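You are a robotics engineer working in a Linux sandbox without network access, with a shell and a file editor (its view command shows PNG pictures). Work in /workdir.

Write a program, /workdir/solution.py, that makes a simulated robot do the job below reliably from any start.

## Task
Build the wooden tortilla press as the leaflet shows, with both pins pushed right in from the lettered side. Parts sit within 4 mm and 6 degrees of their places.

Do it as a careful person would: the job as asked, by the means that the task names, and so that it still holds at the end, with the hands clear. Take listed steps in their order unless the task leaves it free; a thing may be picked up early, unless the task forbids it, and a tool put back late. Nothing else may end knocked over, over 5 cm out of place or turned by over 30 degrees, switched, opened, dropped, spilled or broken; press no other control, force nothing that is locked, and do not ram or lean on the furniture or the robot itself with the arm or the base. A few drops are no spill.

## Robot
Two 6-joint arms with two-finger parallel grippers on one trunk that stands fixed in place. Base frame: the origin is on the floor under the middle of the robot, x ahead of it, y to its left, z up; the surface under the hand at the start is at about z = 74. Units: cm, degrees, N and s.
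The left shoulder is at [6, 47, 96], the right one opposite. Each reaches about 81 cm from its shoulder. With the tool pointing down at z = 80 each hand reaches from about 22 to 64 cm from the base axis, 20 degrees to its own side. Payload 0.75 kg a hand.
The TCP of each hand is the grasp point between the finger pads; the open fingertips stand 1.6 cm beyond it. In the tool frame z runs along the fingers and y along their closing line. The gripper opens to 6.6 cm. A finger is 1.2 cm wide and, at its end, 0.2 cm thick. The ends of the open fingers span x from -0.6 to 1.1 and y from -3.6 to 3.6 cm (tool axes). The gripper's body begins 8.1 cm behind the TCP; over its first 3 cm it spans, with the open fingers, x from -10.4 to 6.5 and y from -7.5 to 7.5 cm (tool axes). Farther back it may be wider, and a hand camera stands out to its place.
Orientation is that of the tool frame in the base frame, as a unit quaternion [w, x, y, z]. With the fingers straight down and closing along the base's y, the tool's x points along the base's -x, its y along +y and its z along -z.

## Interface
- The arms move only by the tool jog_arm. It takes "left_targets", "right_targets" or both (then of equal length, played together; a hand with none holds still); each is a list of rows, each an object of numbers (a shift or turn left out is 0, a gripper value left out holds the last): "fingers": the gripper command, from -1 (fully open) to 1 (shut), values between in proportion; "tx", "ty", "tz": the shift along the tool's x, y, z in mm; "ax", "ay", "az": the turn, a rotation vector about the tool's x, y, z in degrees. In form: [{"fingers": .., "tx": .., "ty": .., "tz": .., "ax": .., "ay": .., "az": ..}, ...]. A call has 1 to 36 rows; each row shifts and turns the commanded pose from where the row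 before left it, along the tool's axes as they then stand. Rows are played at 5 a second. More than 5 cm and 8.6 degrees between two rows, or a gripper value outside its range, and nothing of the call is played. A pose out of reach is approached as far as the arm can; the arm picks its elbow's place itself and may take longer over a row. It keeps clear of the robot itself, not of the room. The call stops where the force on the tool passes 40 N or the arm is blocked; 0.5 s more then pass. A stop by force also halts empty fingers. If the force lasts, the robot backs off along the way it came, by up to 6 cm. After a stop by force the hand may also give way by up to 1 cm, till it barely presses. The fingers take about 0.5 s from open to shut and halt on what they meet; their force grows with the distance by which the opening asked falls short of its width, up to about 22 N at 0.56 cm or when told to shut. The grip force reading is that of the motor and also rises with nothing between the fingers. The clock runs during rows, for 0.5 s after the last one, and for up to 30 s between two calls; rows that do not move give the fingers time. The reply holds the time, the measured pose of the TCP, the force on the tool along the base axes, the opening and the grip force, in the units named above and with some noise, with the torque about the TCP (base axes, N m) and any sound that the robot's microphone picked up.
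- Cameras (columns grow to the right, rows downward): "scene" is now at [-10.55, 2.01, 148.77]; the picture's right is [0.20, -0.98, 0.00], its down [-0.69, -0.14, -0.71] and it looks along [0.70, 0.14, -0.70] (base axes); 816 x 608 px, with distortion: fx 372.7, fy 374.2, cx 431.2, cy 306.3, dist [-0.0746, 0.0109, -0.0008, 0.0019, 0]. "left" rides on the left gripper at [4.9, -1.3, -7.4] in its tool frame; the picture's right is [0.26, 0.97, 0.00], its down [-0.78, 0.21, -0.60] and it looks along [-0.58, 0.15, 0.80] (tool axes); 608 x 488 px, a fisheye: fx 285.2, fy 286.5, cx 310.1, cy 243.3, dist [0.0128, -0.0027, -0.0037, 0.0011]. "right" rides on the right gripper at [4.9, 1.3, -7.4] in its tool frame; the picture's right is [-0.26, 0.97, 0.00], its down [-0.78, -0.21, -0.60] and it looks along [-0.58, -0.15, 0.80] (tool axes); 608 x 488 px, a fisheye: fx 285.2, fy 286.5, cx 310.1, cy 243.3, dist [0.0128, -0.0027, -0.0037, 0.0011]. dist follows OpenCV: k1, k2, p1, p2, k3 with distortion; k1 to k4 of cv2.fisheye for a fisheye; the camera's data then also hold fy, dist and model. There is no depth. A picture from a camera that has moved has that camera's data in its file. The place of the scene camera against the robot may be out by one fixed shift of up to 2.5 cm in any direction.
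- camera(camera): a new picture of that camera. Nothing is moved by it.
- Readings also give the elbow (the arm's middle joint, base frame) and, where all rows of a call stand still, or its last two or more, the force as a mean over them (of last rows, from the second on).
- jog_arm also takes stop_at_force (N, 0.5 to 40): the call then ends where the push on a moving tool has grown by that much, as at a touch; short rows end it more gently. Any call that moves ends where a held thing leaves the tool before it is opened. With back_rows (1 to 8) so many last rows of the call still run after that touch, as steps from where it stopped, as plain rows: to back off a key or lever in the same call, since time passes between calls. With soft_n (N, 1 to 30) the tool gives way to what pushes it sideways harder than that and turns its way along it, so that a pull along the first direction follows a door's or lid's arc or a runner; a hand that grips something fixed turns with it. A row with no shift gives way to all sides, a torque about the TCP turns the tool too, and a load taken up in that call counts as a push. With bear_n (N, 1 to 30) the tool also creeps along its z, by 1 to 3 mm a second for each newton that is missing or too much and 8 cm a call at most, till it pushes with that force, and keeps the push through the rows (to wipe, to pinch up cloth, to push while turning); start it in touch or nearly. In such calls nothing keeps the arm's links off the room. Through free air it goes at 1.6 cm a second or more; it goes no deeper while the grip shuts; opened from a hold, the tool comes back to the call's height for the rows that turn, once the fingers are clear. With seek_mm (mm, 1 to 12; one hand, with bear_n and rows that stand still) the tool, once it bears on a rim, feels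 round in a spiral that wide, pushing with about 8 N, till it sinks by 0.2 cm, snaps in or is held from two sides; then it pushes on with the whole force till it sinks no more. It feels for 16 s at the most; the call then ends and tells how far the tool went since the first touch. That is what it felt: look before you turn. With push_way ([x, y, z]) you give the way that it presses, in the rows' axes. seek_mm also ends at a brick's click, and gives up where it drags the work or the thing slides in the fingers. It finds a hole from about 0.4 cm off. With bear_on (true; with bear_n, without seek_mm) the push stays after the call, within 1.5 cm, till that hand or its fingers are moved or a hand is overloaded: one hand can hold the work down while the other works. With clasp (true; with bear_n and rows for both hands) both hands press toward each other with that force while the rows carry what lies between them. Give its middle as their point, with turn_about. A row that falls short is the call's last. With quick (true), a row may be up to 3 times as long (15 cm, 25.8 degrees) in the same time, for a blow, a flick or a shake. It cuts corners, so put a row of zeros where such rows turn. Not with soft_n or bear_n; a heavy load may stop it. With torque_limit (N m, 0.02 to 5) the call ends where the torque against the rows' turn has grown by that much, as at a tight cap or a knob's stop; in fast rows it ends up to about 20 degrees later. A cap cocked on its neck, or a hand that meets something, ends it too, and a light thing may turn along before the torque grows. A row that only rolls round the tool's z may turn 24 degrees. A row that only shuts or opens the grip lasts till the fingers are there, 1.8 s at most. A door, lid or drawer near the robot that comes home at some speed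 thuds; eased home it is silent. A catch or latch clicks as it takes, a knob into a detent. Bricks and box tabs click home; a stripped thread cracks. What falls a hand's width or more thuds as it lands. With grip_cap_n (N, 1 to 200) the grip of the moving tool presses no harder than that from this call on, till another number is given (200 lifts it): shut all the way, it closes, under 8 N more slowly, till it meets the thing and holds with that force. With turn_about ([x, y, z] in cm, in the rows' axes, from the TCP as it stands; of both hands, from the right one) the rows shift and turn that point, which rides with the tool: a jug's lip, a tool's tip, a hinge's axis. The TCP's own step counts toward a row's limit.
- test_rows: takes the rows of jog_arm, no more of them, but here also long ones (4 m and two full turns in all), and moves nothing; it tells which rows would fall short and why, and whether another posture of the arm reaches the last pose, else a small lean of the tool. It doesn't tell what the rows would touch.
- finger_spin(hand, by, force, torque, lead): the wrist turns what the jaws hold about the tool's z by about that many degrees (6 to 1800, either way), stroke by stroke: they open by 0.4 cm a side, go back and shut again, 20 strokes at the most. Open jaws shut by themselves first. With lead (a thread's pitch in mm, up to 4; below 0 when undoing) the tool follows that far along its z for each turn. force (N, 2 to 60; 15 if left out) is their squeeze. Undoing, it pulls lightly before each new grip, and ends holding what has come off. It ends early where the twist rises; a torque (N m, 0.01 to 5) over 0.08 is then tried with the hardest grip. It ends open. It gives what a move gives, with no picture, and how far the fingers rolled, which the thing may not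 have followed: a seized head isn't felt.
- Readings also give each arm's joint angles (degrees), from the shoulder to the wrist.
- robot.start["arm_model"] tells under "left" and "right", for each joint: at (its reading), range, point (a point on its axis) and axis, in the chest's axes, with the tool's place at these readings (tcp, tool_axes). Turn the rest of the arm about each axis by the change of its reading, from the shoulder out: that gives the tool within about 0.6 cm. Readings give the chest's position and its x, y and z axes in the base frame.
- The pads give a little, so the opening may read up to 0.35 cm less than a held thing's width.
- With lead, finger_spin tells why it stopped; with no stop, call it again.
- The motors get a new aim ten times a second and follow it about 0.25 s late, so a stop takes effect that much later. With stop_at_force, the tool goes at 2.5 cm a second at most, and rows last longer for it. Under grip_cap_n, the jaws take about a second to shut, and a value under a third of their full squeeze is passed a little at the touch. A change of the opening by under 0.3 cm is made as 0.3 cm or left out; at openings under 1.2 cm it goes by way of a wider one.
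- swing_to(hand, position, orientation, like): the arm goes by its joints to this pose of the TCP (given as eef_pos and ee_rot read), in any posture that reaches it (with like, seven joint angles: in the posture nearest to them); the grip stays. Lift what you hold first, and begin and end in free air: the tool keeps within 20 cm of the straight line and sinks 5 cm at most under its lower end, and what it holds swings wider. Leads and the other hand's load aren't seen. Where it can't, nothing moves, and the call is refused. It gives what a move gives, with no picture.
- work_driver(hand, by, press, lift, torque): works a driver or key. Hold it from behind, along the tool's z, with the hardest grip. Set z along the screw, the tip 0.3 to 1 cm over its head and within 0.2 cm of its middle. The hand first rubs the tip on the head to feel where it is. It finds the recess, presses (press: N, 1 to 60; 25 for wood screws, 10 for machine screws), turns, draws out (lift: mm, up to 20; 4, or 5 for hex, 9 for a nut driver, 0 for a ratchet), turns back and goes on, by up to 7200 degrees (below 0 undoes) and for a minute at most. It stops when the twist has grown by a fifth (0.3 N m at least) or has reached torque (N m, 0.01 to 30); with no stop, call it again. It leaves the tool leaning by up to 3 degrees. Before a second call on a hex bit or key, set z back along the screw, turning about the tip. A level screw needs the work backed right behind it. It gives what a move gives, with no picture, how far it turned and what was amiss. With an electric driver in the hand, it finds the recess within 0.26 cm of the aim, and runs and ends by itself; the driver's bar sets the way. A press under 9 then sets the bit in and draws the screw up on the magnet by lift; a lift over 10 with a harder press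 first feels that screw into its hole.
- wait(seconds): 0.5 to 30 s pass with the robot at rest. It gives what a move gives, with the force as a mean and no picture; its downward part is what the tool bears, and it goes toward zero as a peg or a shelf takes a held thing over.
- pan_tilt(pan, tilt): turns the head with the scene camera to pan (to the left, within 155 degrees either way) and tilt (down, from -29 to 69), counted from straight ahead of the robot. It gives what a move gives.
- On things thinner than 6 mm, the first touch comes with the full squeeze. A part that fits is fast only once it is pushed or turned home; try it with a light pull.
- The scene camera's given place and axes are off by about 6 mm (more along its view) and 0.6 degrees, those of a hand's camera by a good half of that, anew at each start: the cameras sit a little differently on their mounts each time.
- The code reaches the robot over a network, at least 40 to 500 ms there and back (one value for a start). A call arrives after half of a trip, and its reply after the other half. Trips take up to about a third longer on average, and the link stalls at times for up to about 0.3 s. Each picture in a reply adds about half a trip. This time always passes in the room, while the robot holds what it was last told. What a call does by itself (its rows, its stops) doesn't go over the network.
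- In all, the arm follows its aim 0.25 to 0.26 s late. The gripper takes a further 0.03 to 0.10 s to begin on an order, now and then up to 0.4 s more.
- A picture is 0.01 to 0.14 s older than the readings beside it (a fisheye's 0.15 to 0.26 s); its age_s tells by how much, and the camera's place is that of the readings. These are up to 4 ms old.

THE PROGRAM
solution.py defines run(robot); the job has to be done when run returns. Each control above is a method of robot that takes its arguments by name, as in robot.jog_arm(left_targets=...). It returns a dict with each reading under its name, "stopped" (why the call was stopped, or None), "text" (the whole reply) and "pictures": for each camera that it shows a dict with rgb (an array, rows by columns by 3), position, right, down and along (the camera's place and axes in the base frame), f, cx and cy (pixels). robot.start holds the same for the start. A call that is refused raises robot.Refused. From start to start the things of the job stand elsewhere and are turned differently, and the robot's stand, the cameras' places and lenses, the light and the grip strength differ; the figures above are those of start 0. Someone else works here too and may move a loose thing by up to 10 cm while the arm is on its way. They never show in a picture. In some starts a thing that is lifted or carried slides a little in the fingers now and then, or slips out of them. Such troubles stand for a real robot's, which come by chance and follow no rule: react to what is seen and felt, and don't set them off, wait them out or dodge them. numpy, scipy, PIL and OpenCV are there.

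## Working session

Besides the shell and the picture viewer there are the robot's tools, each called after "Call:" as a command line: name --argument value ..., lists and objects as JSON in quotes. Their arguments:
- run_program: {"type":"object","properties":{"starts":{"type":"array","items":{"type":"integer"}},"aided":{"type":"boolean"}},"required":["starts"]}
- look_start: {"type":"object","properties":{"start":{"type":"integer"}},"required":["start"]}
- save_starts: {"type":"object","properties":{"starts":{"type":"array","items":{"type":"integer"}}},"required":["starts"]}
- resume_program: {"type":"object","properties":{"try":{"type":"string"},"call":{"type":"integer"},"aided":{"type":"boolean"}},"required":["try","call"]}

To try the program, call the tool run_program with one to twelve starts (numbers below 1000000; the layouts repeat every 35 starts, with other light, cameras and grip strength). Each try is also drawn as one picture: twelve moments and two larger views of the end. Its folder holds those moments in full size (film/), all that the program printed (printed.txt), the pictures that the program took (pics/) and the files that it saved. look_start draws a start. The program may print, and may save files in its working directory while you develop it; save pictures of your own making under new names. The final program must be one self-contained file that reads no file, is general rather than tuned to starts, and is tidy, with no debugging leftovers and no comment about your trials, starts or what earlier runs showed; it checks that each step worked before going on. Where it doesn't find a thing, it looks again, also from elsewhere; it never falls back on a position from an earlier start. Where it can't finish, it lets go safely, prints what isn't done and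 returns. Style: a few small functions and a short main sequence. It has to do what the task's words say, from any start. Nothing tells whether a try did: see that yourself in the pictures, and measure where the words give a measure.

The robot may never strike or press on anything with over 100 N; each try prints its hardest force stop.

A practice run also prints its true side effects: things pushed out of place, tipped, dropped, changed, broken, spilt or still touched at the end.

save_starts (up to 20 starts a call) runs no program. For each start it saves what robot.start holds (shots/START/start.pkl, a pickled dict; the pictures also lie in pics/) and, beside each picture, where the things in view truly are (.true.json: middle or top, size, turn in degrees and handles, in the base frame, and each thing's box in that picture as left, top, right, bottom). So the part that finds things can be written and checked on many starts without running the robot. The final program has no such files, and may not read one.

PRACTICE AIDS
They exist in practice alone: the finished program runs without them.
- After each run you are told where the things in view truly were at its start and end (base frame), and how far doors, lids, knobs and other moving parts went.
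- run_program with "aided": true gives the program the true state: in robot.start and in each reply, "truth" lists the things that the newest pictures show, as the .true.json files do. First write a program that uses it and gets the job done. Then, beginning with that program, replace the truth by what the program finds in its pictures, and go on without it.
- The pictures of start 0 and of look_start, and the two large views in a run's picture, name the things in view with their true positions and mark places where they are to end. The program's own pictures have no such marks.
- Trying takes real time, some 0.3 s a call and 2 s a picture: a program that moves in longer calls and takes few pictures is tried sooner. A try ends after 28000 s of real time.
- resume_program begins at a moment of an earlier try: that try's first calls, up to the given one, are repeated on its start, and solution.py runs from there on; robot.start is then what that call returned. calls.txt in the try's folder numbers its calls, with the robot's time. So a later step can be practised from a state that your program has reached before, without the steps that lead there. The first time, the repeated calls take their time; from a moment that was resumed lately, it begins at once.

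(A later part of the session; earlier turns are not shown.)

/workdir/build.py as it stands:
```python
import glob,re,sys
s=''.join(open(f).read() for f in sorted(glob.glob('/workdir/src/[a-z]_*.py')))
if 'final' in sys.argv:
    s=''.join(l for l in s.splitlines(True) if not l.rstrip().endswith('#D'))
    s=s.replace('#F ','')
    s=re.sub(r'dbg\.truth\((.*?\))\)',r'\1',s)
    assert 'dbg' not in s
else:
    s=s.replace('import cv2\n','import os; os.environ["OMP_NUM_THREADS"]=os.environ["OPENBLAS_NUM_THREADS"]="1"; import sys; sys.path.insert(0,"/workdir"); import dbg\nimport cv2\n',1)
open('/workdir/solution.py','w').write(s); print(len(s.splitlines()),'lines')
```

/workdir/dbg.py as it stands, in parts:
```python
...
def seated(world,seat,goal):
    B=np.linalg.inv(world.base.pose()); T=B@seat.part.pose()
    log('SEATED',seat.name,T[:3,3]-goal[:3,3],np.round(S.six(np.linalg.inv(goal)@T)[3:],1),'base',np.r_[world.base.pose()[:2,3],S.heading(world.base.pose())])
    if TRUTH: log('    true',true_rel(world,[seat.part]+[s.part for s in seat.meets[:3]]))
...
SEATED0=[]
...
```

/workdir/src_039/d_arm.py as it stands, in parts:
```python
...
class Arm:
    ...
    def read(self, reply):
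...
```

Call:
run_program --starts '[222,223,224,225,226,227,228,229,230,231,232,233]'

```text
start 222: the program ran to its end; ended at 1041 s after 611 calls; force stops 0; side effects: none; picture: runs/040_start222/film.png
truly, at the start (base frame, cm): wooden press base middle [41.7, 8.0, 75.4], turned -99.0 degrees; short wooden post middle [61.2, 11.3, 77.6], turned 172.0 degrees; short wooden post middle [35.9, 40.8, 77.6], turned -67.0 degrees; tall wooden post middle [34.5, -10.0, 79.0], turned 80.0 degrees; tall wooden post middle [52.8, -33.4, 79.0], turned -58.0 degrees; wooden press plate middle [66.8, 36.6, 76.6], turned -87.0 degrees; wooden press lever middle [69.7, -38.1, 75.3], turned 91.0 degrees; wooden pin middle [44.7, -13.8, 76.2], turned -90.0 degrees; wooden pin middle [44.8, -20.2, 76.2], turned -90.0 degrees; pin rest middle [44.9, -17.1, 75.0], turned -90.0 degrees
truly, at the end (base frame, cm): wooden press base middle [39.3, 7.8, 75.4], turned -85.0 degrees; short wooden post middle [35.4, 17.3, 78.8], turned 95.0 degrees; short wooden post middle [41.6, 17.9, 78.8], turned -85.0 degrees; tall wooden post middle [43.4, -1.7, 80.3], turned 95.0 degrees; tall wooden post middle [37.0, -2.2, 80.2], turned -85.0 degrees; wooden press plate middle [39.0, 9.5, 79.4], turned -86.0 degrees; wooden press lever middle [39.1, 9.4, 83.3], turned -84.0 degrees; wooden pin middle [39.5, -2.0, 83.2], turned -85.0 degrees; wooden pin middle [37.9, 17.5, 80.4], turned -85.0 degrees; husk tamale middle [43.0, -83.8, 76.8], turned -90.0 degrees
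The press is built.

start 223: the program ran to its end; ended at 1110 s after 678 calls; force stops 1, the hardest at 40 N; side effects: none; picture: runs/040_start223/film.png
truly, at the start (base frame, cm): wooden press base middle [45.3, -2.8, 75.4], turned 96.0 degrees; short wooden post middle [37.7, 30.4, 77.6], turned 53.0 degrees; short wooden post middle [36.8, 20.4, 77.6], turned -144.0 degrees; tall wooden post middle [37.6, -22.7, 79.0], turned -18.0 degrees; tall wooden post middle [58.1, -26.9, 79.0], turned -159.0 degrees; wooden press plate middle [53.8, 26.4, 76.6], turned 20.0 degrees; wooden press lever middle [76.4, -37.4, 75.3], turned 146.0 degrees; wooden pin middle [46.6, -35.3, 76.2], turned -113.0 degrees; wooden pin middle [44.1, -41.2, 76.2], turned -113.0 degrees; pin rest middle [45.5, -38.4, 75.0], turned -113.0 degrees
truly, at the end (base frame, cm): wooden press base middle [42.5, 1.6, 75.4], turned -82.0 degrees; short wooden post middle [44.1, 11.8, 78.8], turned 98.0 degrees; short wooden post middle [38.0, 10.9, 78.8], turned -82.0 degrees; tall wooden post middle [47.2, -7.6, 80.3], turned -82.0 degrees; tall wooden post middle [40.8, -8.6, 80.2], turned -82.0 degrees; wooden press plate middle [42.3, 3.3, 79.4], turned -82.0 degrees; wooden press lever middle [42.2, 3.1, 83.3], turned -80.0 degrees; wooden pin middle [40.5, 11.3, 80.4], turned -82.0 degrees; wooden pin middle [43.3, -8.2, 83.3], turned -82.0 degrees; pin rest middle [45.5, -38.4, 75.0], turned -113.0 degrees
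the right arm was stopped: stopped in row 9 (right hand): the force on the tool passed its limit at 40 N (the readings are from after the stop); the commanded pose is now the measured one
the plate has turned in the fingers
the plate is not where it was
The press is built.

start 224: the program ran to its end; ended at 944 s after 611 calls; force stops 0; side effects: none; picture: runs/040_start224/film.png
truly, at the start (base frame, cm): wooden press base middle [40.0, 20.6, 75.4], turned -106.0 degrees; short wooden post middle [25.3, 42.6, 77.6], turned 118.0 degrees; short wooden post middle [57.8, 26.9, 77.6], turned -115.0 degrees; tall wooden post middle [25.1, 22.3, 79.0], turned 176.0 degrees; tall wooden post middle [33.8, -3.8, 79.0], turned -167.0 degrees; wooden press plate middle [50.4, 55.1, 76.6], turned 168.0 degrees; wooden press lever middle [57.1, 9.4, 75.3], turned -88.0 degrees; wooden pin middle [46.9, -6.0, 76.2], turned -72.0 degrees; wooden pin middle [48.9, -12.1, 76.2], turned -72.0 degrees; pin rest middle [48.1, -9.0, 75.0], turned -72.0 degrees; tortilla press leaflet middle [75.9, 27.2, 87.3], turned -95.0 degrees
truly, at the end (base frame, cm): wooden press base middle [38.1, 12.5, 75.4], turned -90.0 degrees; short wooden post middle [35.1, 22.4, 78.8], turned 90.0 degrees; short wooden post middle [41.3, 22.3, 78.8], turned 90.0 degrees; tall wooden post middle [35.0, 2.7, 80.2], turned 90.0 degrees; tall wooden post middle [41.4, 2.7, 80.3], turned -90.0 degrees; wooden press plate middle [38.1, 14.2, 79.4], turned -91.0 degrees; wooden press lever middle [37.9, 14.1, 83.3], turned -88.0 degrees; wooden pin middle [37.6, 22.3, 80.4], turned -90.0 degrees; wooden pin middle [37.5, 2.8, 83.3], turned -90.0 degrees; husk tamale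 middle [33.0, -63.8, 76.8], turned -90.0 degrees; husk tamale middle [33.0, -71.6, 76.8], turned -90.0 degrees; husk tamale middle [47.8, -67.7, 76.8], turned -90.0 degrees; husk tamale middle [33.0, -79.4, 76.8], turned -90.0 degrees; tamale board middle [40.5, -75.5, 74.6], turned -90.0 degrees; husk tamale middle [47.8, -75.5, 76.8], turned -90.0 degrees; husk tamale middle [33.0, -87.2, 76.8], turned -90.0 degrees
The press is built.

start 225: the program ran to its end; ended at 1099 s after 610 calls; force stops 0; side effects: none; picture: runs/040_start225/film.png
truly, at the start (base frame, cm): wooden press base middle [52.0, 12.2, 75.4], turned 155.0 degrees; short wooden post middle [43.9, 30.9, 77.6], turned -72.0 degrees; short wooden post middle [35.8, 40.6, 77.6], turned -178.0 degrees; tall wooden post middle [38.0, -24.6, 79.0], turned -133.0 degrees; tall wooden post middle [32.4, -18.1, 79.0], turned 152.0 degrees; wooden press plate middle [51.9, 48.1, 76.6], turned -15.0 degrees; wooden press lever middle [46.7, -7.1, 75.3], turned -2.0 degrees; wooden pin middle [52.1, -15.6, 76.2], turned -110.0 degrees; wooden pin middle [50.0, -21.6, 76.2], turned -110.0 degrees; pin rest middle [51.2, -18.7, 75.0], turned -110.0 degrees
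truly, at the end (base frame, cm): wooden press base middle [43.1, 7.0, 75.4], turned -83.0 degrees; short wooden post middle [38.7, 16.3, 78.8], turned -83.0 degrees; short wooden post middle [44.9, 17.2, 78.8], turned 97.0 degrees; tall wooden post middle [47.5, -2.3, 80.2], turned -82.0 degrees; tall wooden post middle [41.2, -3.2, 80.2], turned -83.0 degrees; wooden press plate middle [42.8, 8.7, 79.4], turned -84.0 degrees; wooden press lever middle [42.9, 8.6, 83.3], turned -82.0 degrees; wooden pin middle [43.7, -2.8, 83.2], turned -82.0 degrees; wooden pin middle [41.2, 16.7, 80.4], turned -83.0 degrees; husk tamale middle [38.0, -78.8, 76.8], turned -90.0 degrees; husk tamale middle [38.0, -86.6, 76.8], turned -90.0 degrees
The press is built.

start 226: the program ran to its end; ended at 1193 s after 618 calls; force stops 0; side effects: none; picture: runs/040_start226/film.png
truly, at the start (base frame, cm): wooden press base middle [35.2, 1.9, 75.4], turned -82.0 degrees; short wooden post middle [39.8, 38.2, 77.6], turned 149.0 degrees; short wooden post middle [47.6, 20.1, 77.6], turned 95.0 degrees; tall wooden post middle [57.7, 0.9, 79.0], turned -88.0 degrees; tall wooden post middle [48.6, -12.1, 79.0], turned -8.0 degrees; wooden press plate middle [55.8, 47.4, 76.6], turned -112.0 degrees; wooden press lever middle [68.1, -32.9, 75.3], turned 96.0 degrees; wooden pin middle [48.3, -19.8, 76.2], turned -108.0 degrees; wooden pin middle [46.3, -25.8, 76.2], turned -108.0 degrees; pin rest middle [47.4, -22.9, 75.0], turned -108.0 degrees
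truly, at the end (base frame, cm): wooden press base middle [42.3, 4.4, 75.4], turned -80.0 degrees; short wooden post middle [43.7, 14.7, 78.8], turned 100.0 degrees; short wooden post middle [37.5, 13.5, 78.8], turned 100.0 degrees; tall wooden post middle [41.0, -5.8, 80.2], turned 100.0 degrees; tall wooden post middle [47.4, -4.6, 80.3], turned 101.0 degrees; wooden press plate middle [42.0, 6.1, 79.4], turned -80.0 degrees; wooden press lever middle [41.9, 5.9, 83.3], turned -78.0 degrees; wooden pin middle [43.5, -5.3, 83.3], turned -80.0 degrees; wooden pin middle [40.0, 14.0, 80.4], turned -80.0 degrees; husk tamale middle [38.0, -78.8, 76.8], turned -90.0 degrees; husk tamale middle [38.0, -86.6, 76.8], turned -90.0 degrees
The press is built.

start 227: the program ran to its end; ended at 1047 s after 549 calls; force stops 0; side effects: none; picture: runs/040_start227/film.png
truly, at the start (base frame, cm): wooden press base middle [55.4, 4.1, 75.4], turned -32.0 degrees; short wooden post middle [35.8, 2.5, 77.6], turned 25.0 degrees; short wooden post middle [44.2, 30.1, 77.6], turned -180.0 degrees; tall wooden post middle [38.0, -20.3, 79.0], turned -33.0 degrees; tall wooden post middle [52.1, -19.4, 79.0], turned 3.0 degrees; wooden press plate middle [60.7, 31.1, 76.6], turned 4.0 degrees; wooden press lever middle [66.0, -38.4, 75.3], turned 97.0 degrees; wooden pin middle [45.9, -34.8, 76.2], turned -84.0 degrees; wooden pin middle [46.6, -41.2, 76.2], turned -84.0 degrees; pin rest middle [46.4, -38.1, 75.0], turned -84.0 degrees
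truly, at the end (base frame, cm): wooden press base middle [42.3, 2.7, 75.4], turned -88.0 degrees; short wooden post middle [45.2, 12.6, 78.8], turned -89.0 degrees; short wooden post middle [38.9, 12.4, 78.8], turned 92.0 degrees; tall wooden post middle [45.8, -7.0, 80.3], turned 92.0 degrees; tall wooden post middle [39.4, -7.2, 80.2], turned 92.0 degrees; wooden press plate middle [42.4, 4.3, 79.4], turned -89.0 degrees; wooden press lever middle [42.4, 4.3, 83.3], turned -88.0 degrees; wooden pin middle [41.5, 12.5, 80.4], turned -88.0 degrees; wooden pin middle [42.0, -7.1, 83.2], turned -88.0 degrees; pin rest middle [46.4, -38.1, 75.0], turned -83.0 degrees
The press is built.

start 228: the program ran to its end; ended at 1082 s after 673 calls; force stops 0; side effects: none; picture: runs/040_start228/film.png
truly, at the start (base frame, cm): wooden press base middle [54.3, 7.8, 75.4], turned 170.0 degrees; short wooden post middle [42.1, 23.7, 77.6], turned 178.0 degrees; short wooden post middle [59.1, 49.1, 77.6], turned 135.0 degrees; tall wooden post middle [41.6, -7.7, 79.0], turned -69.0 degrees; tall wooden post middle [58.9, -8.3, 79.0], turned 45.0 degrees; wooden press plate middle [68.7, 33.6, 76.6], turned 179.0 degrees; wooden press lever middle [65.2, -34.9, 75.3], turned -170.0 degrees; wooden pin middle [51.0, -17.2, 76.2], turned -89.0 degrees; wooden pin middle [51.1, -23.6, 76.2], turned -89.0 degrees; pin rest middle [51.2, -20.5, 75.0], turned -89.0 degrees
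truly, at the end (base frame, cm): wooden press base middle [43.8, 4.6, 75.4], turned -85.0 degrees; short wooden post middle [46.1, 14.7, 78.8], turned 94.0 degrees; short wooden post middle [39.8, 14.2, 78.8], turned -85.0 degrees; tall wooden post middle [48.0, -4.9, 80.3], turned -85.0 degrees; tall wooden post middle [41.6, -5.4, 80.2], turned 95.0 degrees; wooden press plate middle [43.7, 6.4, 79.4], turned -86.0 degrees; wooden press lever middle [43.6, 6.2, 83.3], turned -83.0 degrees; wooden pin middle [42.4, 14.4, 80.4], turned -85.0 degrees; wooden pin middle [44.1, -5.2, 83.3], turned -85.0 degrees; husk tamale middle [48.0, -78.8, 76.8], turned -90.0 degrees
the base is not where it was
the left arm was stopped: stopped in row 7 (left hand): the held thing left the tool; the commanded pose is now the measured one
The press is built.

start 229: the program ran to its end; ended at 201 s after 84 calls; force stops 0; side effects: none; picture: runs/040_start229/film.png
truly, at the start (base frame, cm): wooden press base middle [49.6, -3.7, 75.4], turned -97.0 degrees; short wooden post middle [41.3, 21.4, 77.6], turned 135.0 degrees; short wooden post middle [49.1, 19.1, 77.6], turned -24.0 degrees; tall wooden post middle [34.6, -1.7, 79.0], turned 171.0 degrees; tall wooden post middle [33.3, -12.7, 79.0], turned -24.0 degrees; wooden press plate middle [45.8, 39.3, 76.6], turned 93.0 degrees; wooden press lever middle [70.3, -22.4, 75.3], turned 103.0 degrees; wooden pin middle [48.2, -22.1, 76.2], turned -67.0 degrees; wooden pin middle [50.8, -28.0, 76.2], turned -67.0 degrees; pin rest middle [49.7, -25.1, 75.0], turned -67.0 degrees; tortilla press leaflet middle [75.9, 15.2, 87.3], turned -99.0 degrees
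truly, at the end (base frame, cm): wooden press base middle [49.6, -3.7, 75.4], turned -97.0 degrees; short wooden post middle [41.3, 21.4, 77.6], turned 135.0 degrees; short wooden post middle [49.1, 19.1, 77.6], turned -24.0 degrees; tall wooden post middle [34.6, -1.7, 79.0], turned 171.0 degrees; tall wooden post middle [33.3, -12.7, 79.0], turned -24.0 degrees; wooden press plate middle [45.8, 39.3, 76.6], turned 93.0 degrees; wooden press lever middle [70.3, -22.4, 75.3], turned 103.0 degrees; wooden pin middle [48.2, -22.1, 76.2], turned -67.0 degrees; wooden pin middle [50.8, -28.0, 76.2], turned -67.0 degrees; husk tamale middle [38.0, -83.8, 76.8], turned -90.0 degrees
the base is not where it was
the base is not where it was
the base is not where it was
the base is not where it was
the base is not where it was
Not done: short post 1, short post 2, tall post 1, tall post 2, plate, pin 1, lever, pin 2

start 230: the program ran to its end; ended at 1207 s after 740 calls; force stops 0; side effects: none; picture: runs/040_start230/film.png
truly, at the start (base frame, cm): wooden press base middle [47.4, 6.2, 75.4], turned -3.0 degrees; short wooden post middle [31.0, 3.4, 77.6], turned 68.0 degrees; short wooden post middle [30.5, 23.4, 77.6], turned -24.0 degrees; tall wooden post middle [58.4, -16.8, 79.0], turned -50.0 degrees; tall wooden post middle [57.3, -7.8, 79.0], turned -86.0 degrees; wooden press plate middle [46.6, 38.5, 76.6], turned 23.0 degrees; wooden press lever middle [48.2, -34.4, 75.3], turned 6.0 degrees; wooden pin middle [46.6, -13.7, 76.2], turned -89.0 degrees; wooden pin middle [46.8, -20.1, 76.2], turned -89.0 degrees; pin rest middle [46.9, -17.0, 75.0], turned -89.0 degrees
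truly, at the end (base frame, cm): wooden press base middle [41.7, 8.5, 75.4], turned -77.0 degrees; short wooden post middle [42.5, 18.9, 78.8], turned 103.0 degrees; short wooden post middle [36.4, 17.5, 78.8], turned -77.0 degrees; tall wooden post middle [40.9, -1.8, 80.2], turned 103.0 degrees; tall wooden post middle [47.1, -0.3, 80.3], turned -76.0 degrees; wooden press plate middle [41.3, 10.3, 79.4], turned -77.0 degrees; wooden press lever middle [41.5, 10.0, 83.3], turned -76.0 degrees; wooden pin middle [38.9, 18.1, 80.4], turned -77.0 degrees; wooden pin middle [43.3, -1.3, 83.3], turned -76.0 degrees; husk tamale middle [38.0, -78.8, 76.8], turned -90.0 degrees; husk tamale middle [38.0, -86.6, 76.8], turned -90.0 degrees
The press is built.

start 231: the program ran to its end; ended at 1153 s after 659 calls; force stops 0; side effects: none; picture: runs/040_start231/film.png
truly, at the start (base frame, cm): wooden press base middle [46.3, 5.9, 75.4], turned 32.0 degrees; short wooden post middle [65.1, 13.4, 77.6], turned 127.0 degrees; short wooden post middle [44.7, 28.8, 77.6], turned -80.0 degrees; tall wooden post middle [41.0, -12.3, 79.0], turned -134.0 degrees; tall wooden post middle [59.5, -13.5, 79.0], turned 81.0 degrees; wooden press plate middle [62.1, 36.0, 76.6], turned -165.0 degrees; wooden press lever middle [68.1, -19.7, 75.3], turned 97.0 degrees; wooden pin middle [42.5, -21.1, 76.2], turned -100.0 degrees; wooden pin middle [41.4, -27.5, 76.2], turned -100.0 degrees; pin rest middle [42.1, -24.4, 75.0], turned -100.0 degrees
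truly, at the end (base frame, cm): wooden press base middle [40.3, 4.1, 75.4], turned -88.0 degrees; short wooden post middle [36.8, 13.8, 78.8], turned -88.0 degrees; short wooden post middle [43.1, 14.1, 78.8], turned -88.0 degrees; tall wooden post middle [44.0, -5.5, 80.3], turned -88.0 degrees; tall wooden post middle [37.5, -5.8, 80.2], turned 92.0 degrees; wooden press plate middle [40.3, 5.8, 79.4], turned -88.0 degrees; wooden press lever middle [40.2, 5.7, 83.3], turned -86.0 degrees; wooden pin middle [40.0, -5.7, 83.3], turned -88.0 degrees; wooden pin middle [39.4, 13.9, 80.4], turned -87.0 degrees; husk tamale middle [43.0, -83.8, 76.8], turned -90.0 degrees; pin rest middle [42.1, -24.4, 75.0], turned -99.0 degrees
The press is built.

start 232: the program ran to its end; ended at 1079 s after 636 calls; force stops 0; side effects: none; picture: runs/040_start232/film.png
truly, at the start (base frame, cm): wooden press base middle [45.1, 8.9, 75.4], turned 177.0 degrees; short wooden post middle [51.8, 23.3, 77.6], turned -25.0 degrees; short wooden post middle [30.8, 26.2, 77.6], turned -128.0 degrees; tall wooden post middle [47.5, -7.6, 79.0], turned -142.0 degrees; tall wooden post middle [59.9, -18.2, 79.0], turned 179.0 degrees; wooden press plate middle [62.1, 38.4, 76.6], turned -157.0 degrees; wooden press lever middle [58.6, -39.6, 75.3], turned -3.0 degrees; wooden pin middle [50.7, -22.9, 76.2], turned -97.0 degrees; wooden pin middle [49.9, -29.2, 76.2], turned -97.0 degrees; pin rest middle [50.4, -26.1, 75.0], turned -97.0 degrees
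truly, at the end (base frame, cm): wooden press base middle [41.9, 2.2, 75.4], turned -94.0 degrees; short wooden post middle [39.5, 12.2, 78.8], turned -94.0 degrees; short wooden post middle [45.8, 11.8, 78.9], turned 85.0 degrees; tall wooden post middle [44.5, -7.8, 80.3], turned 86.0 degrees; tall wooden post middle [38.0, -7.4, 80.2], turned -94.0 degrees; wooden press plate middle [42.1, 3.9, 79.4], turned -95.0 degrees; wooden press lever middle [42.0, 3.8, 83.3], turned -93.0 degrees; wooden pin middle [40.5, -7.5, 83.3], turned -94.0 degrees; wooden pin middle [42.0, 12.1, 80.5], turned -94.0 degrees; husk tamale middle [38.0, -83.8, 76.8], turned -90.0 degrees
the base is not where it was
The press is built.

start 233: the program ran to its end; ended at 1040 s after 636 calls; force stops 0; side effects: none; picture: runs/040_start233/film.png
truly, at the start (base frame, cm): wooden press base middle [54.3, -3.2, 75.4], turned -89.0 degrees; short wooden post middle [40.4, 16.5, 77.6], turned 15.0 degrees; short wooden post middle [30.3, 34.9, 77.6], turned -78.0 degrees; tall wooden post middle [35.9, -3.8, 79.0], turned 135.0 degrees; tall wooden post middle [33.1, 3.7, 79.0], turned 38.0 degrees; wooden press plate middle [46.6, 35.8, 76.6], turned -24.0 degrees; wooden press lever middle [60.5, -36.9, 75.3], turned -85.0 degrees; wooden pin middle [37.5, -22.0, 76.2], turned -54.0 degrees; wooden pin middle [41.3, -27.1, 76.2], turned -54.0 degrees; pin rest middle [39.5, -24.5, 75.0], turned -54.0 degrees
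truly, at the end (base frame, cm): wooden press base middle [39.4, 2.8, 75.4], turned -89.0 degrees; short wooden post middle [42.5, 12.7, 78.9], turned -90.0 degrees; short wooden post middle [36.2, 12.6, 78.8], turned -89.0 degrees; tall wooden post middle [36.4, -7.1, 80.2], turned 91.0 degrees; tall wooden post middle [42.8, -7.0, 80.3], turned -89.0 degrees; wooden press plate middle [39.5, 4.5, 79.4], turned -90.0 degrees; wooden press lever middle [39.4, 4.3, 83.3], turned -88.0 degrees; wooden pin middle [38.7, 12.6, 80.4], turned -89.0 degrees; wooden pin middle [38.9, -7.0, 83.3], turned -89.0 degrees; pin rest middle [39.5, -24.5, 75.0], turned -53.0 degrees; husk tamale middle [38.0, -88.8, 76.8], turned -90.0 degrees
The press is built.
```

View /workdir/runs/040_start229/film.png

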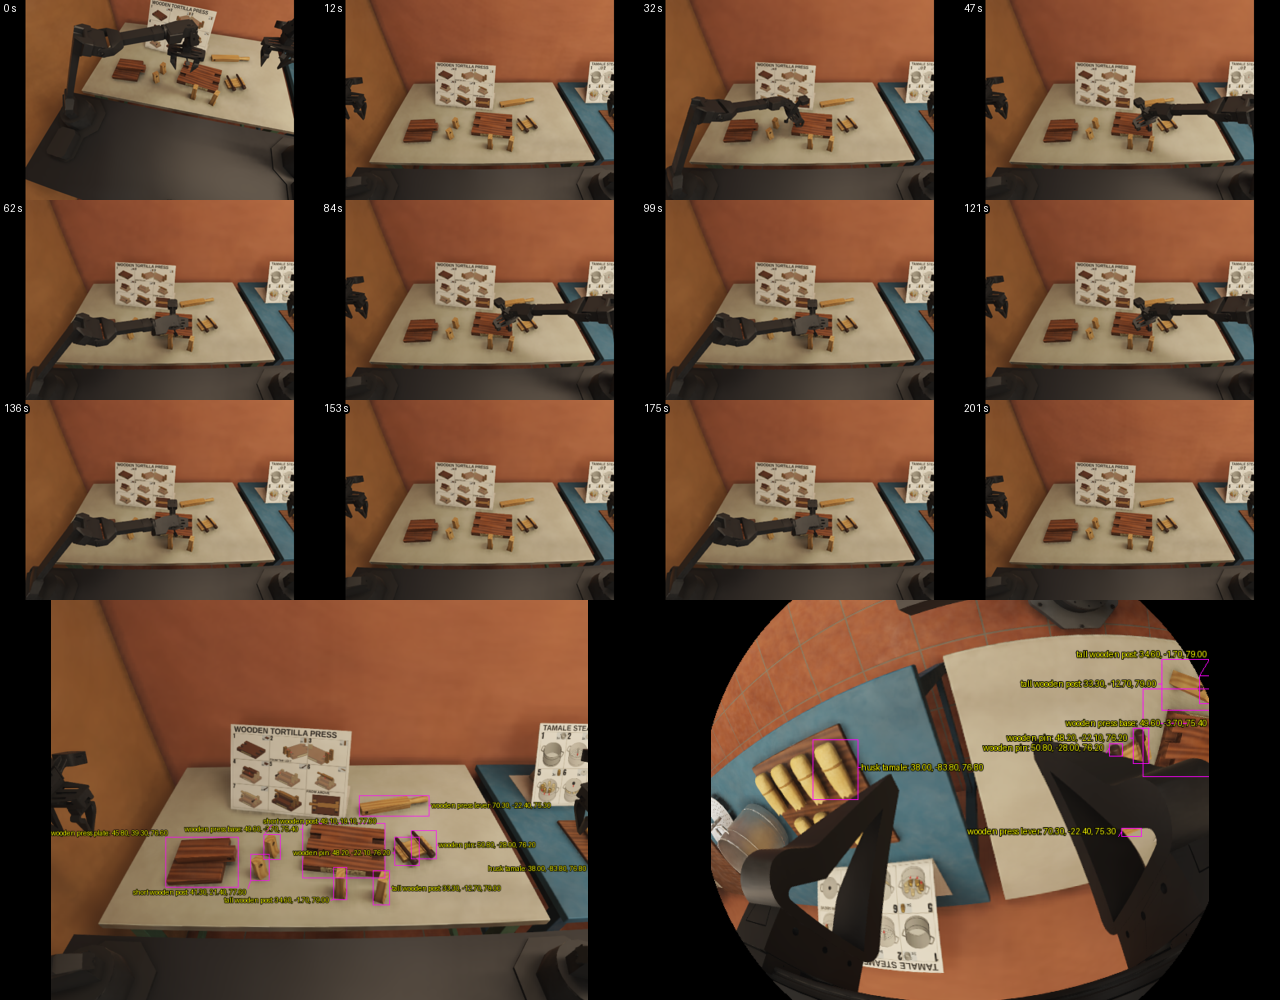

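```bash
cd /workdir && cat runs/040_start229/calls.txt | tr '\n' ';'; ls runs/040_start229/pics; cat src/b_vision.py; cat m.sh mont.py
```

```text
1 5.1 s jog_arm;2 6.0 s swing_to;3 9.2 s jog_arm;4 10.1 s swing_to;5 11.5 s pan_tilt;6 11.8 s camera;7 19.9 s jog_arm;8 25.7 s jog_arm;9 25.9 s camera;10 27.5 s jog_arm;11 32.2 s jog_arm;12 32.5 s camera;13 34.1 s jog_arm;14 35.2 s jog_arm;15 35.5 s camera;16 40.9 s jog_arm;17 42.2 s jog_arm;18 47.2 s jog_arm;19 47.4 s camera;20 52.8 s jog_arm;21 54.1 s pan_tilt;22 54.3 s camera;23 56.5 s jog_arm;24 62.3 s jog_arm;25 62.5 s camera;26 64.3 s jog_arm;27 69.1 s jog_arm;28 69.3 s camera;29 70.9 s jog_arm;30 72.0 s jog_arm;31 72.2 s camera;32 77.7 s jog_arm;33 79.0 s jog_arm;34 84.0 s jog_arm;35 84.2 s camera;36 89.7 s jog_arm;37 90.9 s pan_tilt;38 91.1 s camera;39 93.7 s jog_arm;40 99.4 s jog_arm;41 99.6 s camera;42 101.4 s jog_arm;43 106.2 s jog_arm;44 106.4 s camera;45 108.0 s jog_arm;46 109.1 s jog_arm;47 109.4 s camera;48 114.8 s jog_arm;49 116.1 s jog_arm;50 121.1 s jog_arm;51 121.3 s camera;52 126.7 s jog_arm;53 128.0 s pan_tilt;54 128.2 s camera;55 130.5 s jog_arm;56 136.3 s jog_arm;57 136.5 s camera;58 138.2 s jog_arm;59 142.9 s jog_arm;60 143.2 s camera;61 144.7 s jog_arm;62 145.8 s jog_arm;63 146.0 s camera;64 151.4 s jog_arm;65 152.7 s jog_arm;66 157.7 s jog_arm;67 157.9 s camera;68 163.4 s jog_arm;69 164.6 s pan_tilt;70 164.8 s camera;71 167.5 s jog_arm;72 173.2 s jog_arm;73 173.5 s camera;74 175.3 s jog_arm;75 180.1 s jog_arm;76 180.3 s camera;77 181.8 s jog_arm;78 183.0 s jog_arm;79 183.2 s camera;80 188.7 s jog_arm;81 190.0 s jog_arm;82 195.0 s jog_arm;83 195.2 s camera;84 200.7 s jog_arm;000_left.json
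000_left.png
000_right.json
000_right.png
000_scene.json
000_scene.png
008_scene.json
008_scene.png
013_left.json
013_left.png
017_left.json
017_left.png
020_left.json
020_left.png
026_right.json
026_right.png
030_scene.json
030_scene.png
034_left.json
034_left.png
038_left.json
038_left.png
041_left.json
041_left.png
047_right.json
047_right.png
051_scene.json
051_scene.png
055_left.json
055_left.png
059_left.json
059_left.png
062_left.json
062_left.png
068_right.json
068_right.png
072_scene.json
072_scene.png
076_left.json
076_left.png
079_left.json
079_left.png
083_left.json
083_left.png
088_right.json
088_right.png
092_scene.json
092_scene.png
095_left.json
095_left.png
099_left.json
099_left.png
102_left.json
102_left.png
107_right.json
107_right.png


# ---------------------------------------------------------------- pictures

def sample(image, pixels):
    count = pixels.size // 2
    rows = np.resize(pixels.astype(np.float32), (count // 512 + 1, 512, 2))
    values = cv2.remap(image, rows, None, cv2.INTER_LINEAR, borderMode=cv2.BORDER_REPLICATE)
    return values.reshape(-1, *image.shape[2:])[:count].reshape(pixels.shape[:-1] + image.shape[2:])


def step_up(x):
    return 0.5 + 0.5 * np.tanh(x)


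class Picture:
    """A picture with its lens, and maps of the tones that the things have against the table's colour."""

    def __init__(self, data, table_colour=None):
        self.data, self.size = data, np.array(data["rgb"].shape[1::-1])
        self.pose = pose(data["position"])
        self.pose[:3, :3] = Rotation.from_matrix(np.c_[data["right"], data["down"], data["along"]]).as_matrix()
        rgb = cv2.GaussianBlur(data["rgb"].astype(np.float32), (0, 0), 0.6)
        self.colours = rgb @ np.float32([[1 / 3, 2, 0], [1 / 3, -2, 2], [1 / 3, 0, -2]])
        logs = np.log(cv2.GaussianBlur(rgb, (0, 0), 0.6) + 4) @ np.float32([[1, 0, 0], [-1, 1, 1], [0, -1, 0]])
        self.table_colour = self.find_table_colour(logs) if table_colour is None else table_colour
        red, yellow, bright = np.moveaxis(logs - self.table_colour, -1, 0)
        wood, dark = step_up((red + yellow - 0.24) / 0.08), step_up((red - yellow - 0.06) / 0.06)
        grey = (1 - wood) * step_up((red + yellow + 0.3) / 0.04) * step_up((bright + 0.9) / 0.1)
        paper, black = step_up((-red - yellow - 0.08) / 0.03), step_up((-bright - 1.1) / 0.2)
        self.cream = bright - 3 * red
        self.tones = {"dark": wood * np.maximum(dark, black), "light": wood * (1 - dark),
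                      "grey": grey * (0.7 + 0.3 * paper), "black": (1 - wood) * black}

    def find_table_colour(self, logs):
        points = put(inv(self.pose), grid(np.arange(36, 64), np.arange(-35, 45), [TABLE]))
        values = sample(logs, self.pixels(points[self.shows(points)]))
        return np.median(values[values[:, 2] > np.percentile(values[:, 2], 65)], 0)

    def pixels(self, points):
        """Where points (camera frame) lie in the picture."""
        k, (x, y, z) = self.data["dist"], np.moveaxis(points, -1, 0)
        if self.data["model"] == "fisheye":
            r = np.hypot(x, y) + 1e-9
            angle = np.arctan2(r, z)
            scale = angle * np.polyval([*k[3::-1], 1], angle ** 2) / r
            u, v = x * scale, y * scale
        else:
            x, y = x / z, y / z
            r2 = x * x + y * y
            scale = np.polyval([k[4], k[1], k[0], 1], r2) + 2 * (k[2] * y + k[3] * x)
            u, v = x * scale + k[3] * r2, y * scale + k[2] * r2
        return np.stack([u * self.data["f"] + self.data["cx"], v * self.data["fy"] + self.data["cy"]], -1)

    def shows(self, points, others=()):
        """Which points are in the picture and not behind the other (shape, pose) pairs."""
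        pixels = self.pixels(points)
        ok = ((pixels > 4) & (pixels < self.size - 5)).all(-1) & (points[..., 2] > 0.5 * norm(points, axis=-1))
        for shape, T in others:
            ok[ok] = ~shape.hides(inv(T)[:3, 3], put(inv(T), points[ok]), -0.1)
        return ok

    def outline(self, shape, T, others):
        """The visible edge points of a shape at T: pixels, normals, and pixels moved per cm and degree."""
        points, along, _, contour = shape.seen(inv(T)[:3, 3])
        ok = self.shows(put(T, points), others)
        if shape.tone == "black":
            ok &= contour & (points[:, 2] > FINGER[1][0] + 0.05)
        points, along = points[ok], along[ok]
        pixels = self.pixels(put(T, points))
        rates = np.stack([self.pixels(put(T, points + 1e-3 * e)) - pixels for e in np.eye(3)], -1) / 1e-3
        normals = unit(np.einsum("nij,nj->ni", rates, along))[:, ::-1] * (1, -1)
        shift = np.einsum("ni,nij->nj", normals, rates)
        return pixels, normals, np.c_[shift, np.radians(np.cross(points, shift))]

    def edges_near(self, pixels, normals, reach):
        """Offsets and strengths of the colour steps along each normal."""
        steps = np.arange(-reach - 1, reach + 1.01, 0.5)
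        line, side = pixels[:, None] + steps[:, None] * normals[:, None], normals[:, None, ::-1] * (1.2, -1.2)
        colours = sum(sample(self.colours, line + s * side) for s in (-1, 0, 1)) / 3
        slope = norm(colours[:, 2:] - colours[:, :-2], axis=2)
        a, b, c = slope[:, :-2], slope[:, 1:-1], slope[:, 2:]
        strength = np.clip(b / (0.15 * colours[:, 2:-2, 0] + 4) - 0.15, 0, 1) ** 1.5
        return steps[2:-2] + 0.25 * np.clip((a - c) / (a - 2 * b + c - 1e-6), -1, 1), strength * (b > a) * (b >= c)

    def blank(self, shape, T):
        """Takes a thing that is known off the map of its tone."""
        for piece in shape.pieces:
            corners = cv2.convexHull(np.int32(self.pixels(put(T, piece)).round()))
            cv2.fillConvexPoly(self.tones[shape.tone], corners, 0)

    def contrast(self, shape, poses, others=(), band=4.0):
        """For poses near the first one: how well the shape's tone ends at its contour (1 at best)."""
        eye = inv(poses[0])[:3, 3]
        points, _, out, contour = shape.seen(eye)
        out = out * band / self.data["f"] * norm(points - eye, axis=1)[:, None]
        ok = contour & self.shows(put(poses[0], points), others)
        ok[ok] = ~shape.hides(eye, (eye + 3 * (points + out - eye))[ok])
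        ok = np.flatnonzero(ok)[::ok.sum() // 70 + 1]
        if len(ok) < 6:
            return np.zeros(len(poses))
        inner, outer = (sample(self.tones[shape.tone], self.pixels(put(poses, (points + s * out)[ok])))
                        for s in (-1, 1))
        return (inner - outer).mean(1)


def snap(picture, shape, T, prior, others, error, spreads):
    """Draws a shape's edges onto the picture's. Gives the score, the error of T and its covariance."""
    weight = inv(prior)
    for spread in spreads:
        pixels, normals, rates = picture.outline(shape, T @ pose6(error), others)
        if len(pixels) < 15:
            return 0.0, error, prior
        offsets, strengths = picture.edges_near(pixels, normals, int(2.5 * spread + 1))
        step = np.zeros(6)
        for _ in range(5):
            misses = offsets - (rates @ step)[:, None]
            shares = strengths * np.exp(-0.5 * (misses / spread) ** 2)
            shares /= shares.sum(1, keepdims=True) + 0.05
            information = rates.T @ (rates * shares.sum(1)[:, None]) / (2 * spread ** 2) + weight
            pull = rates.T @ (shares * misses).sum(1) / (2 * spread ** 2) - weight @ (error + step)
            step += np.linalg.solve(information, pull)
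        error = six(pose6(error) @ pose6(step))
    return shares.sum(1).mean() - 0.002 * error @ weight @ error, error, inv(information)


def fit(picture, shape, T, prior, others=(), wide=True):
    """The best match of a shape that is expected at T (camera frame) with this covariance."""
    rates = picture.outline(shape, T, others)[2]
    doubt = np.sqrt(np.einsum("ni,ij,nj->", rates, prior, rates) / max(len(rates), 1))
    seeds = np.zeros((1, 6))
    if wide and doubt > 3.5:
        random, root = np.random.default_rng(0), np.linalg.cholesky(prior).T
        for scale, band, keep in (1.2, 6, 40), (0.3, 4, 20), (0.1, 3, 4):
            draws = seeds[random.integers(len(seeds), size=1500)] + scale * random.normal(size=(1500, 6)) @ root
            scores = picture.contrast(shape, T @ pose6(np.vstack([np.zeros(6), draws])), others, band)[1:]
            seeds = draws[np.argsort(0.003 * ((draws @ inv(root)) ** 2).sum(1) - scores)[:keep]]
        spans, axes = np.linalg.eigh(prior[:3, :3])
        line = np.outer(np.linspace(-2, 2, 10), np.r_[axes[:, 2], 0, 0, 0]) * np.sqrt(spans[2])
        seeds = np.vstack([np.zeros(6), seeds, line[:10 * (spans[2] > 5 * spans[1])]])
    tries = [snap(picture, shape, T, prior, others, seed, spreads) for i, seed in enumerate(seeds)
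             for spreads in ((2.5, 1.5, 1), (6, 4, 2.5, 1.5, 1))[:2 if i < 2 else 1]]
    return snap(picture, shape, T, prior, others, max(tries, key=lambda t: t[0])[1], (1, 0.8))
#!/bin/bash
# m.sh RUN n n n ... -> tmp/v.jpg
r=$1; shift; fs=""; for n in "$@"; do fs="$fs runs/$r/d/$(printf %03d $n).jpg"; done
python3 mont.py tmp/v.jpg ${SC:-0.6} ${COLS:-2} $fs
import sys,cv2,numpy as np
def mont(files,out,scale=1.0,cols=2,rot=True):
    ims=[]
    for f in files:
        im=cv2.imread(f) if isinstance(f,str) else f
        if rot and im.shape[1]==608: im=im[::-1,::-1]
        im=cv2.resize(im,None,fx=scale,fy=scale,interpolation=cv2.INTER_CUBIC)
        if isinstance(f,str): cv2.putText(im,f.split('/')[-1],(5,18),0,0.6,(0,255,255),1)
        ims.append(im)
    h=max(i.shape[0] for i in ims); w=max(i.shape[1] for i in ims)
    rows=(len(ims)+cols-1)//cols
    M=np.zeros((rows*h,cols*w,3),np.uint8)
    for k,i in enumerate(ims): M[k//cols*h:k//cols*h+i.shape[0],k%cols*w:k%cols*w+i.shape[1]]=i
    cv2.imwrite(out,M)
if __name__=='__main__':
    mont(sys.argv[4:],sys.argv[1],float(sys.argv[2]),int(sys.argv[3]))
```

```bash
cd /workdir && python3 build.py && cat >> dbg.py <<'EOF'
_checkpoint=checkpoint; NCK=[0]
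def checkpoint(world):
    NCK[0]+=1
    if os.path.exists('/workdir/tmp/maxsteps') and NCK[0]>int(open('/workdir/tmp/maxsteps').read()): sys._getframe(1).f_globals['next_step']=lambda w:False
    SEATED0.append(len(world.seated()))
    if os.path.exists('/workdir/tmp/stopafter') and SEATED0[-1]>SEATED0[0]: sys._getframe(1).f_globals['next_step']=lambda w:False
    _checkpoint(world)
EOF
echo 2 > tmp/maxsteps; python3 mont.py tmp/v.jpg 1.0 2 runs/040_start229/pics/{000_right,026_right,000_left,013_left}.png
```

```text
1928 lines
```

View /workdir/tmp/v.jpg

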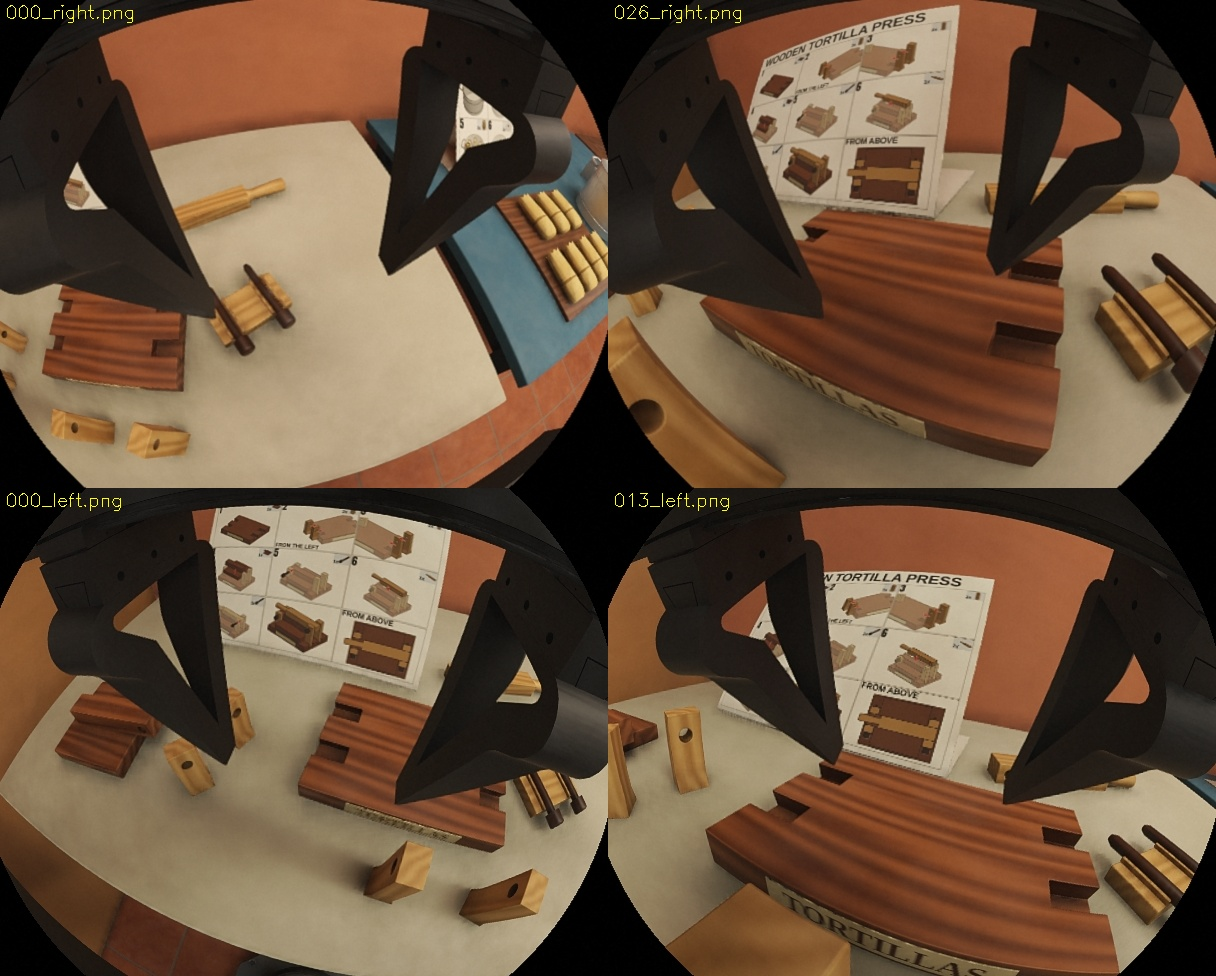

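Call:
run_program --starts '[229]' --aided true

```text
start 229: the program ran to its end; ended at 117 s after 48 calls; force stops 0; side effects: none; picture: runs/041_start229/film.png
truly, at the start (base frame, cm): wooden press base middle [49.6, -3.7, 75.4], turned -97.0 degrees; short wooden post middle [41.3, 21.4, 77.6], turned 135.0 degrees; short wooden post middle [49.1, 19.1, 77.6], turned -24.0 degrees; tall wooden post middle [34.6, -1.7, 79.0], turned 171.0 degrees; tall wooden post middle [33.3, -12.7, 79.0], turned -24.0 degrees; wooden press plate middle [45.8, 39.3, 76.6], turned 93.0 degrees; wooden press lever middle [70.3, -22.4, 75.3], turned 103.0 degrees; wooden pin middle [48.2, -22.1, 76.2], turned -67.0 degrees; wooden pin middle [50.8, -28.0, 76.2], turned -67.0 degrees; pin rest middle [49.7, -25.1, 75.0], turned -67.0 degrees; tortilla press leaflet middle [75.9, 15.2, 87.3], turned -99.0 degrees
truly, at the end (base frame, cm): wooden press base middle [49.6, -3.7, 75.4], turned -97.0 degrees; short wooden post middle [41.3, 21.4, 77.6], turned 135.0 degrees; short wooden post middle [49.1, 19.1, 77.6], turned -24.0 degrees; tall wooden post middle [34.6, -1.7, 79.0], turned 171.0 degrees; tall wooden post middle [29.2, -12.7, 79.0], turned -174.0 degrees; wooden press plate middle [45.8, 39.3, 76.6], turned 93.0 degrees; wooden press lever middle [70.3, -22.4, 75.3], turned 103.0 degrees; wooden pin middle [48.2, -22.1, 76.2], turned -67.0 degrees; wooden pin middle [50.8, -28.0, 76.2], turned -67.0 degrees; husk tamale middle [38.0, -83.8, 76.8], turned -90.0 degrees
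Not done: short post 1, short post 2, tall post 1, tall post 2, plate, pin 1, lever, pin 2
```

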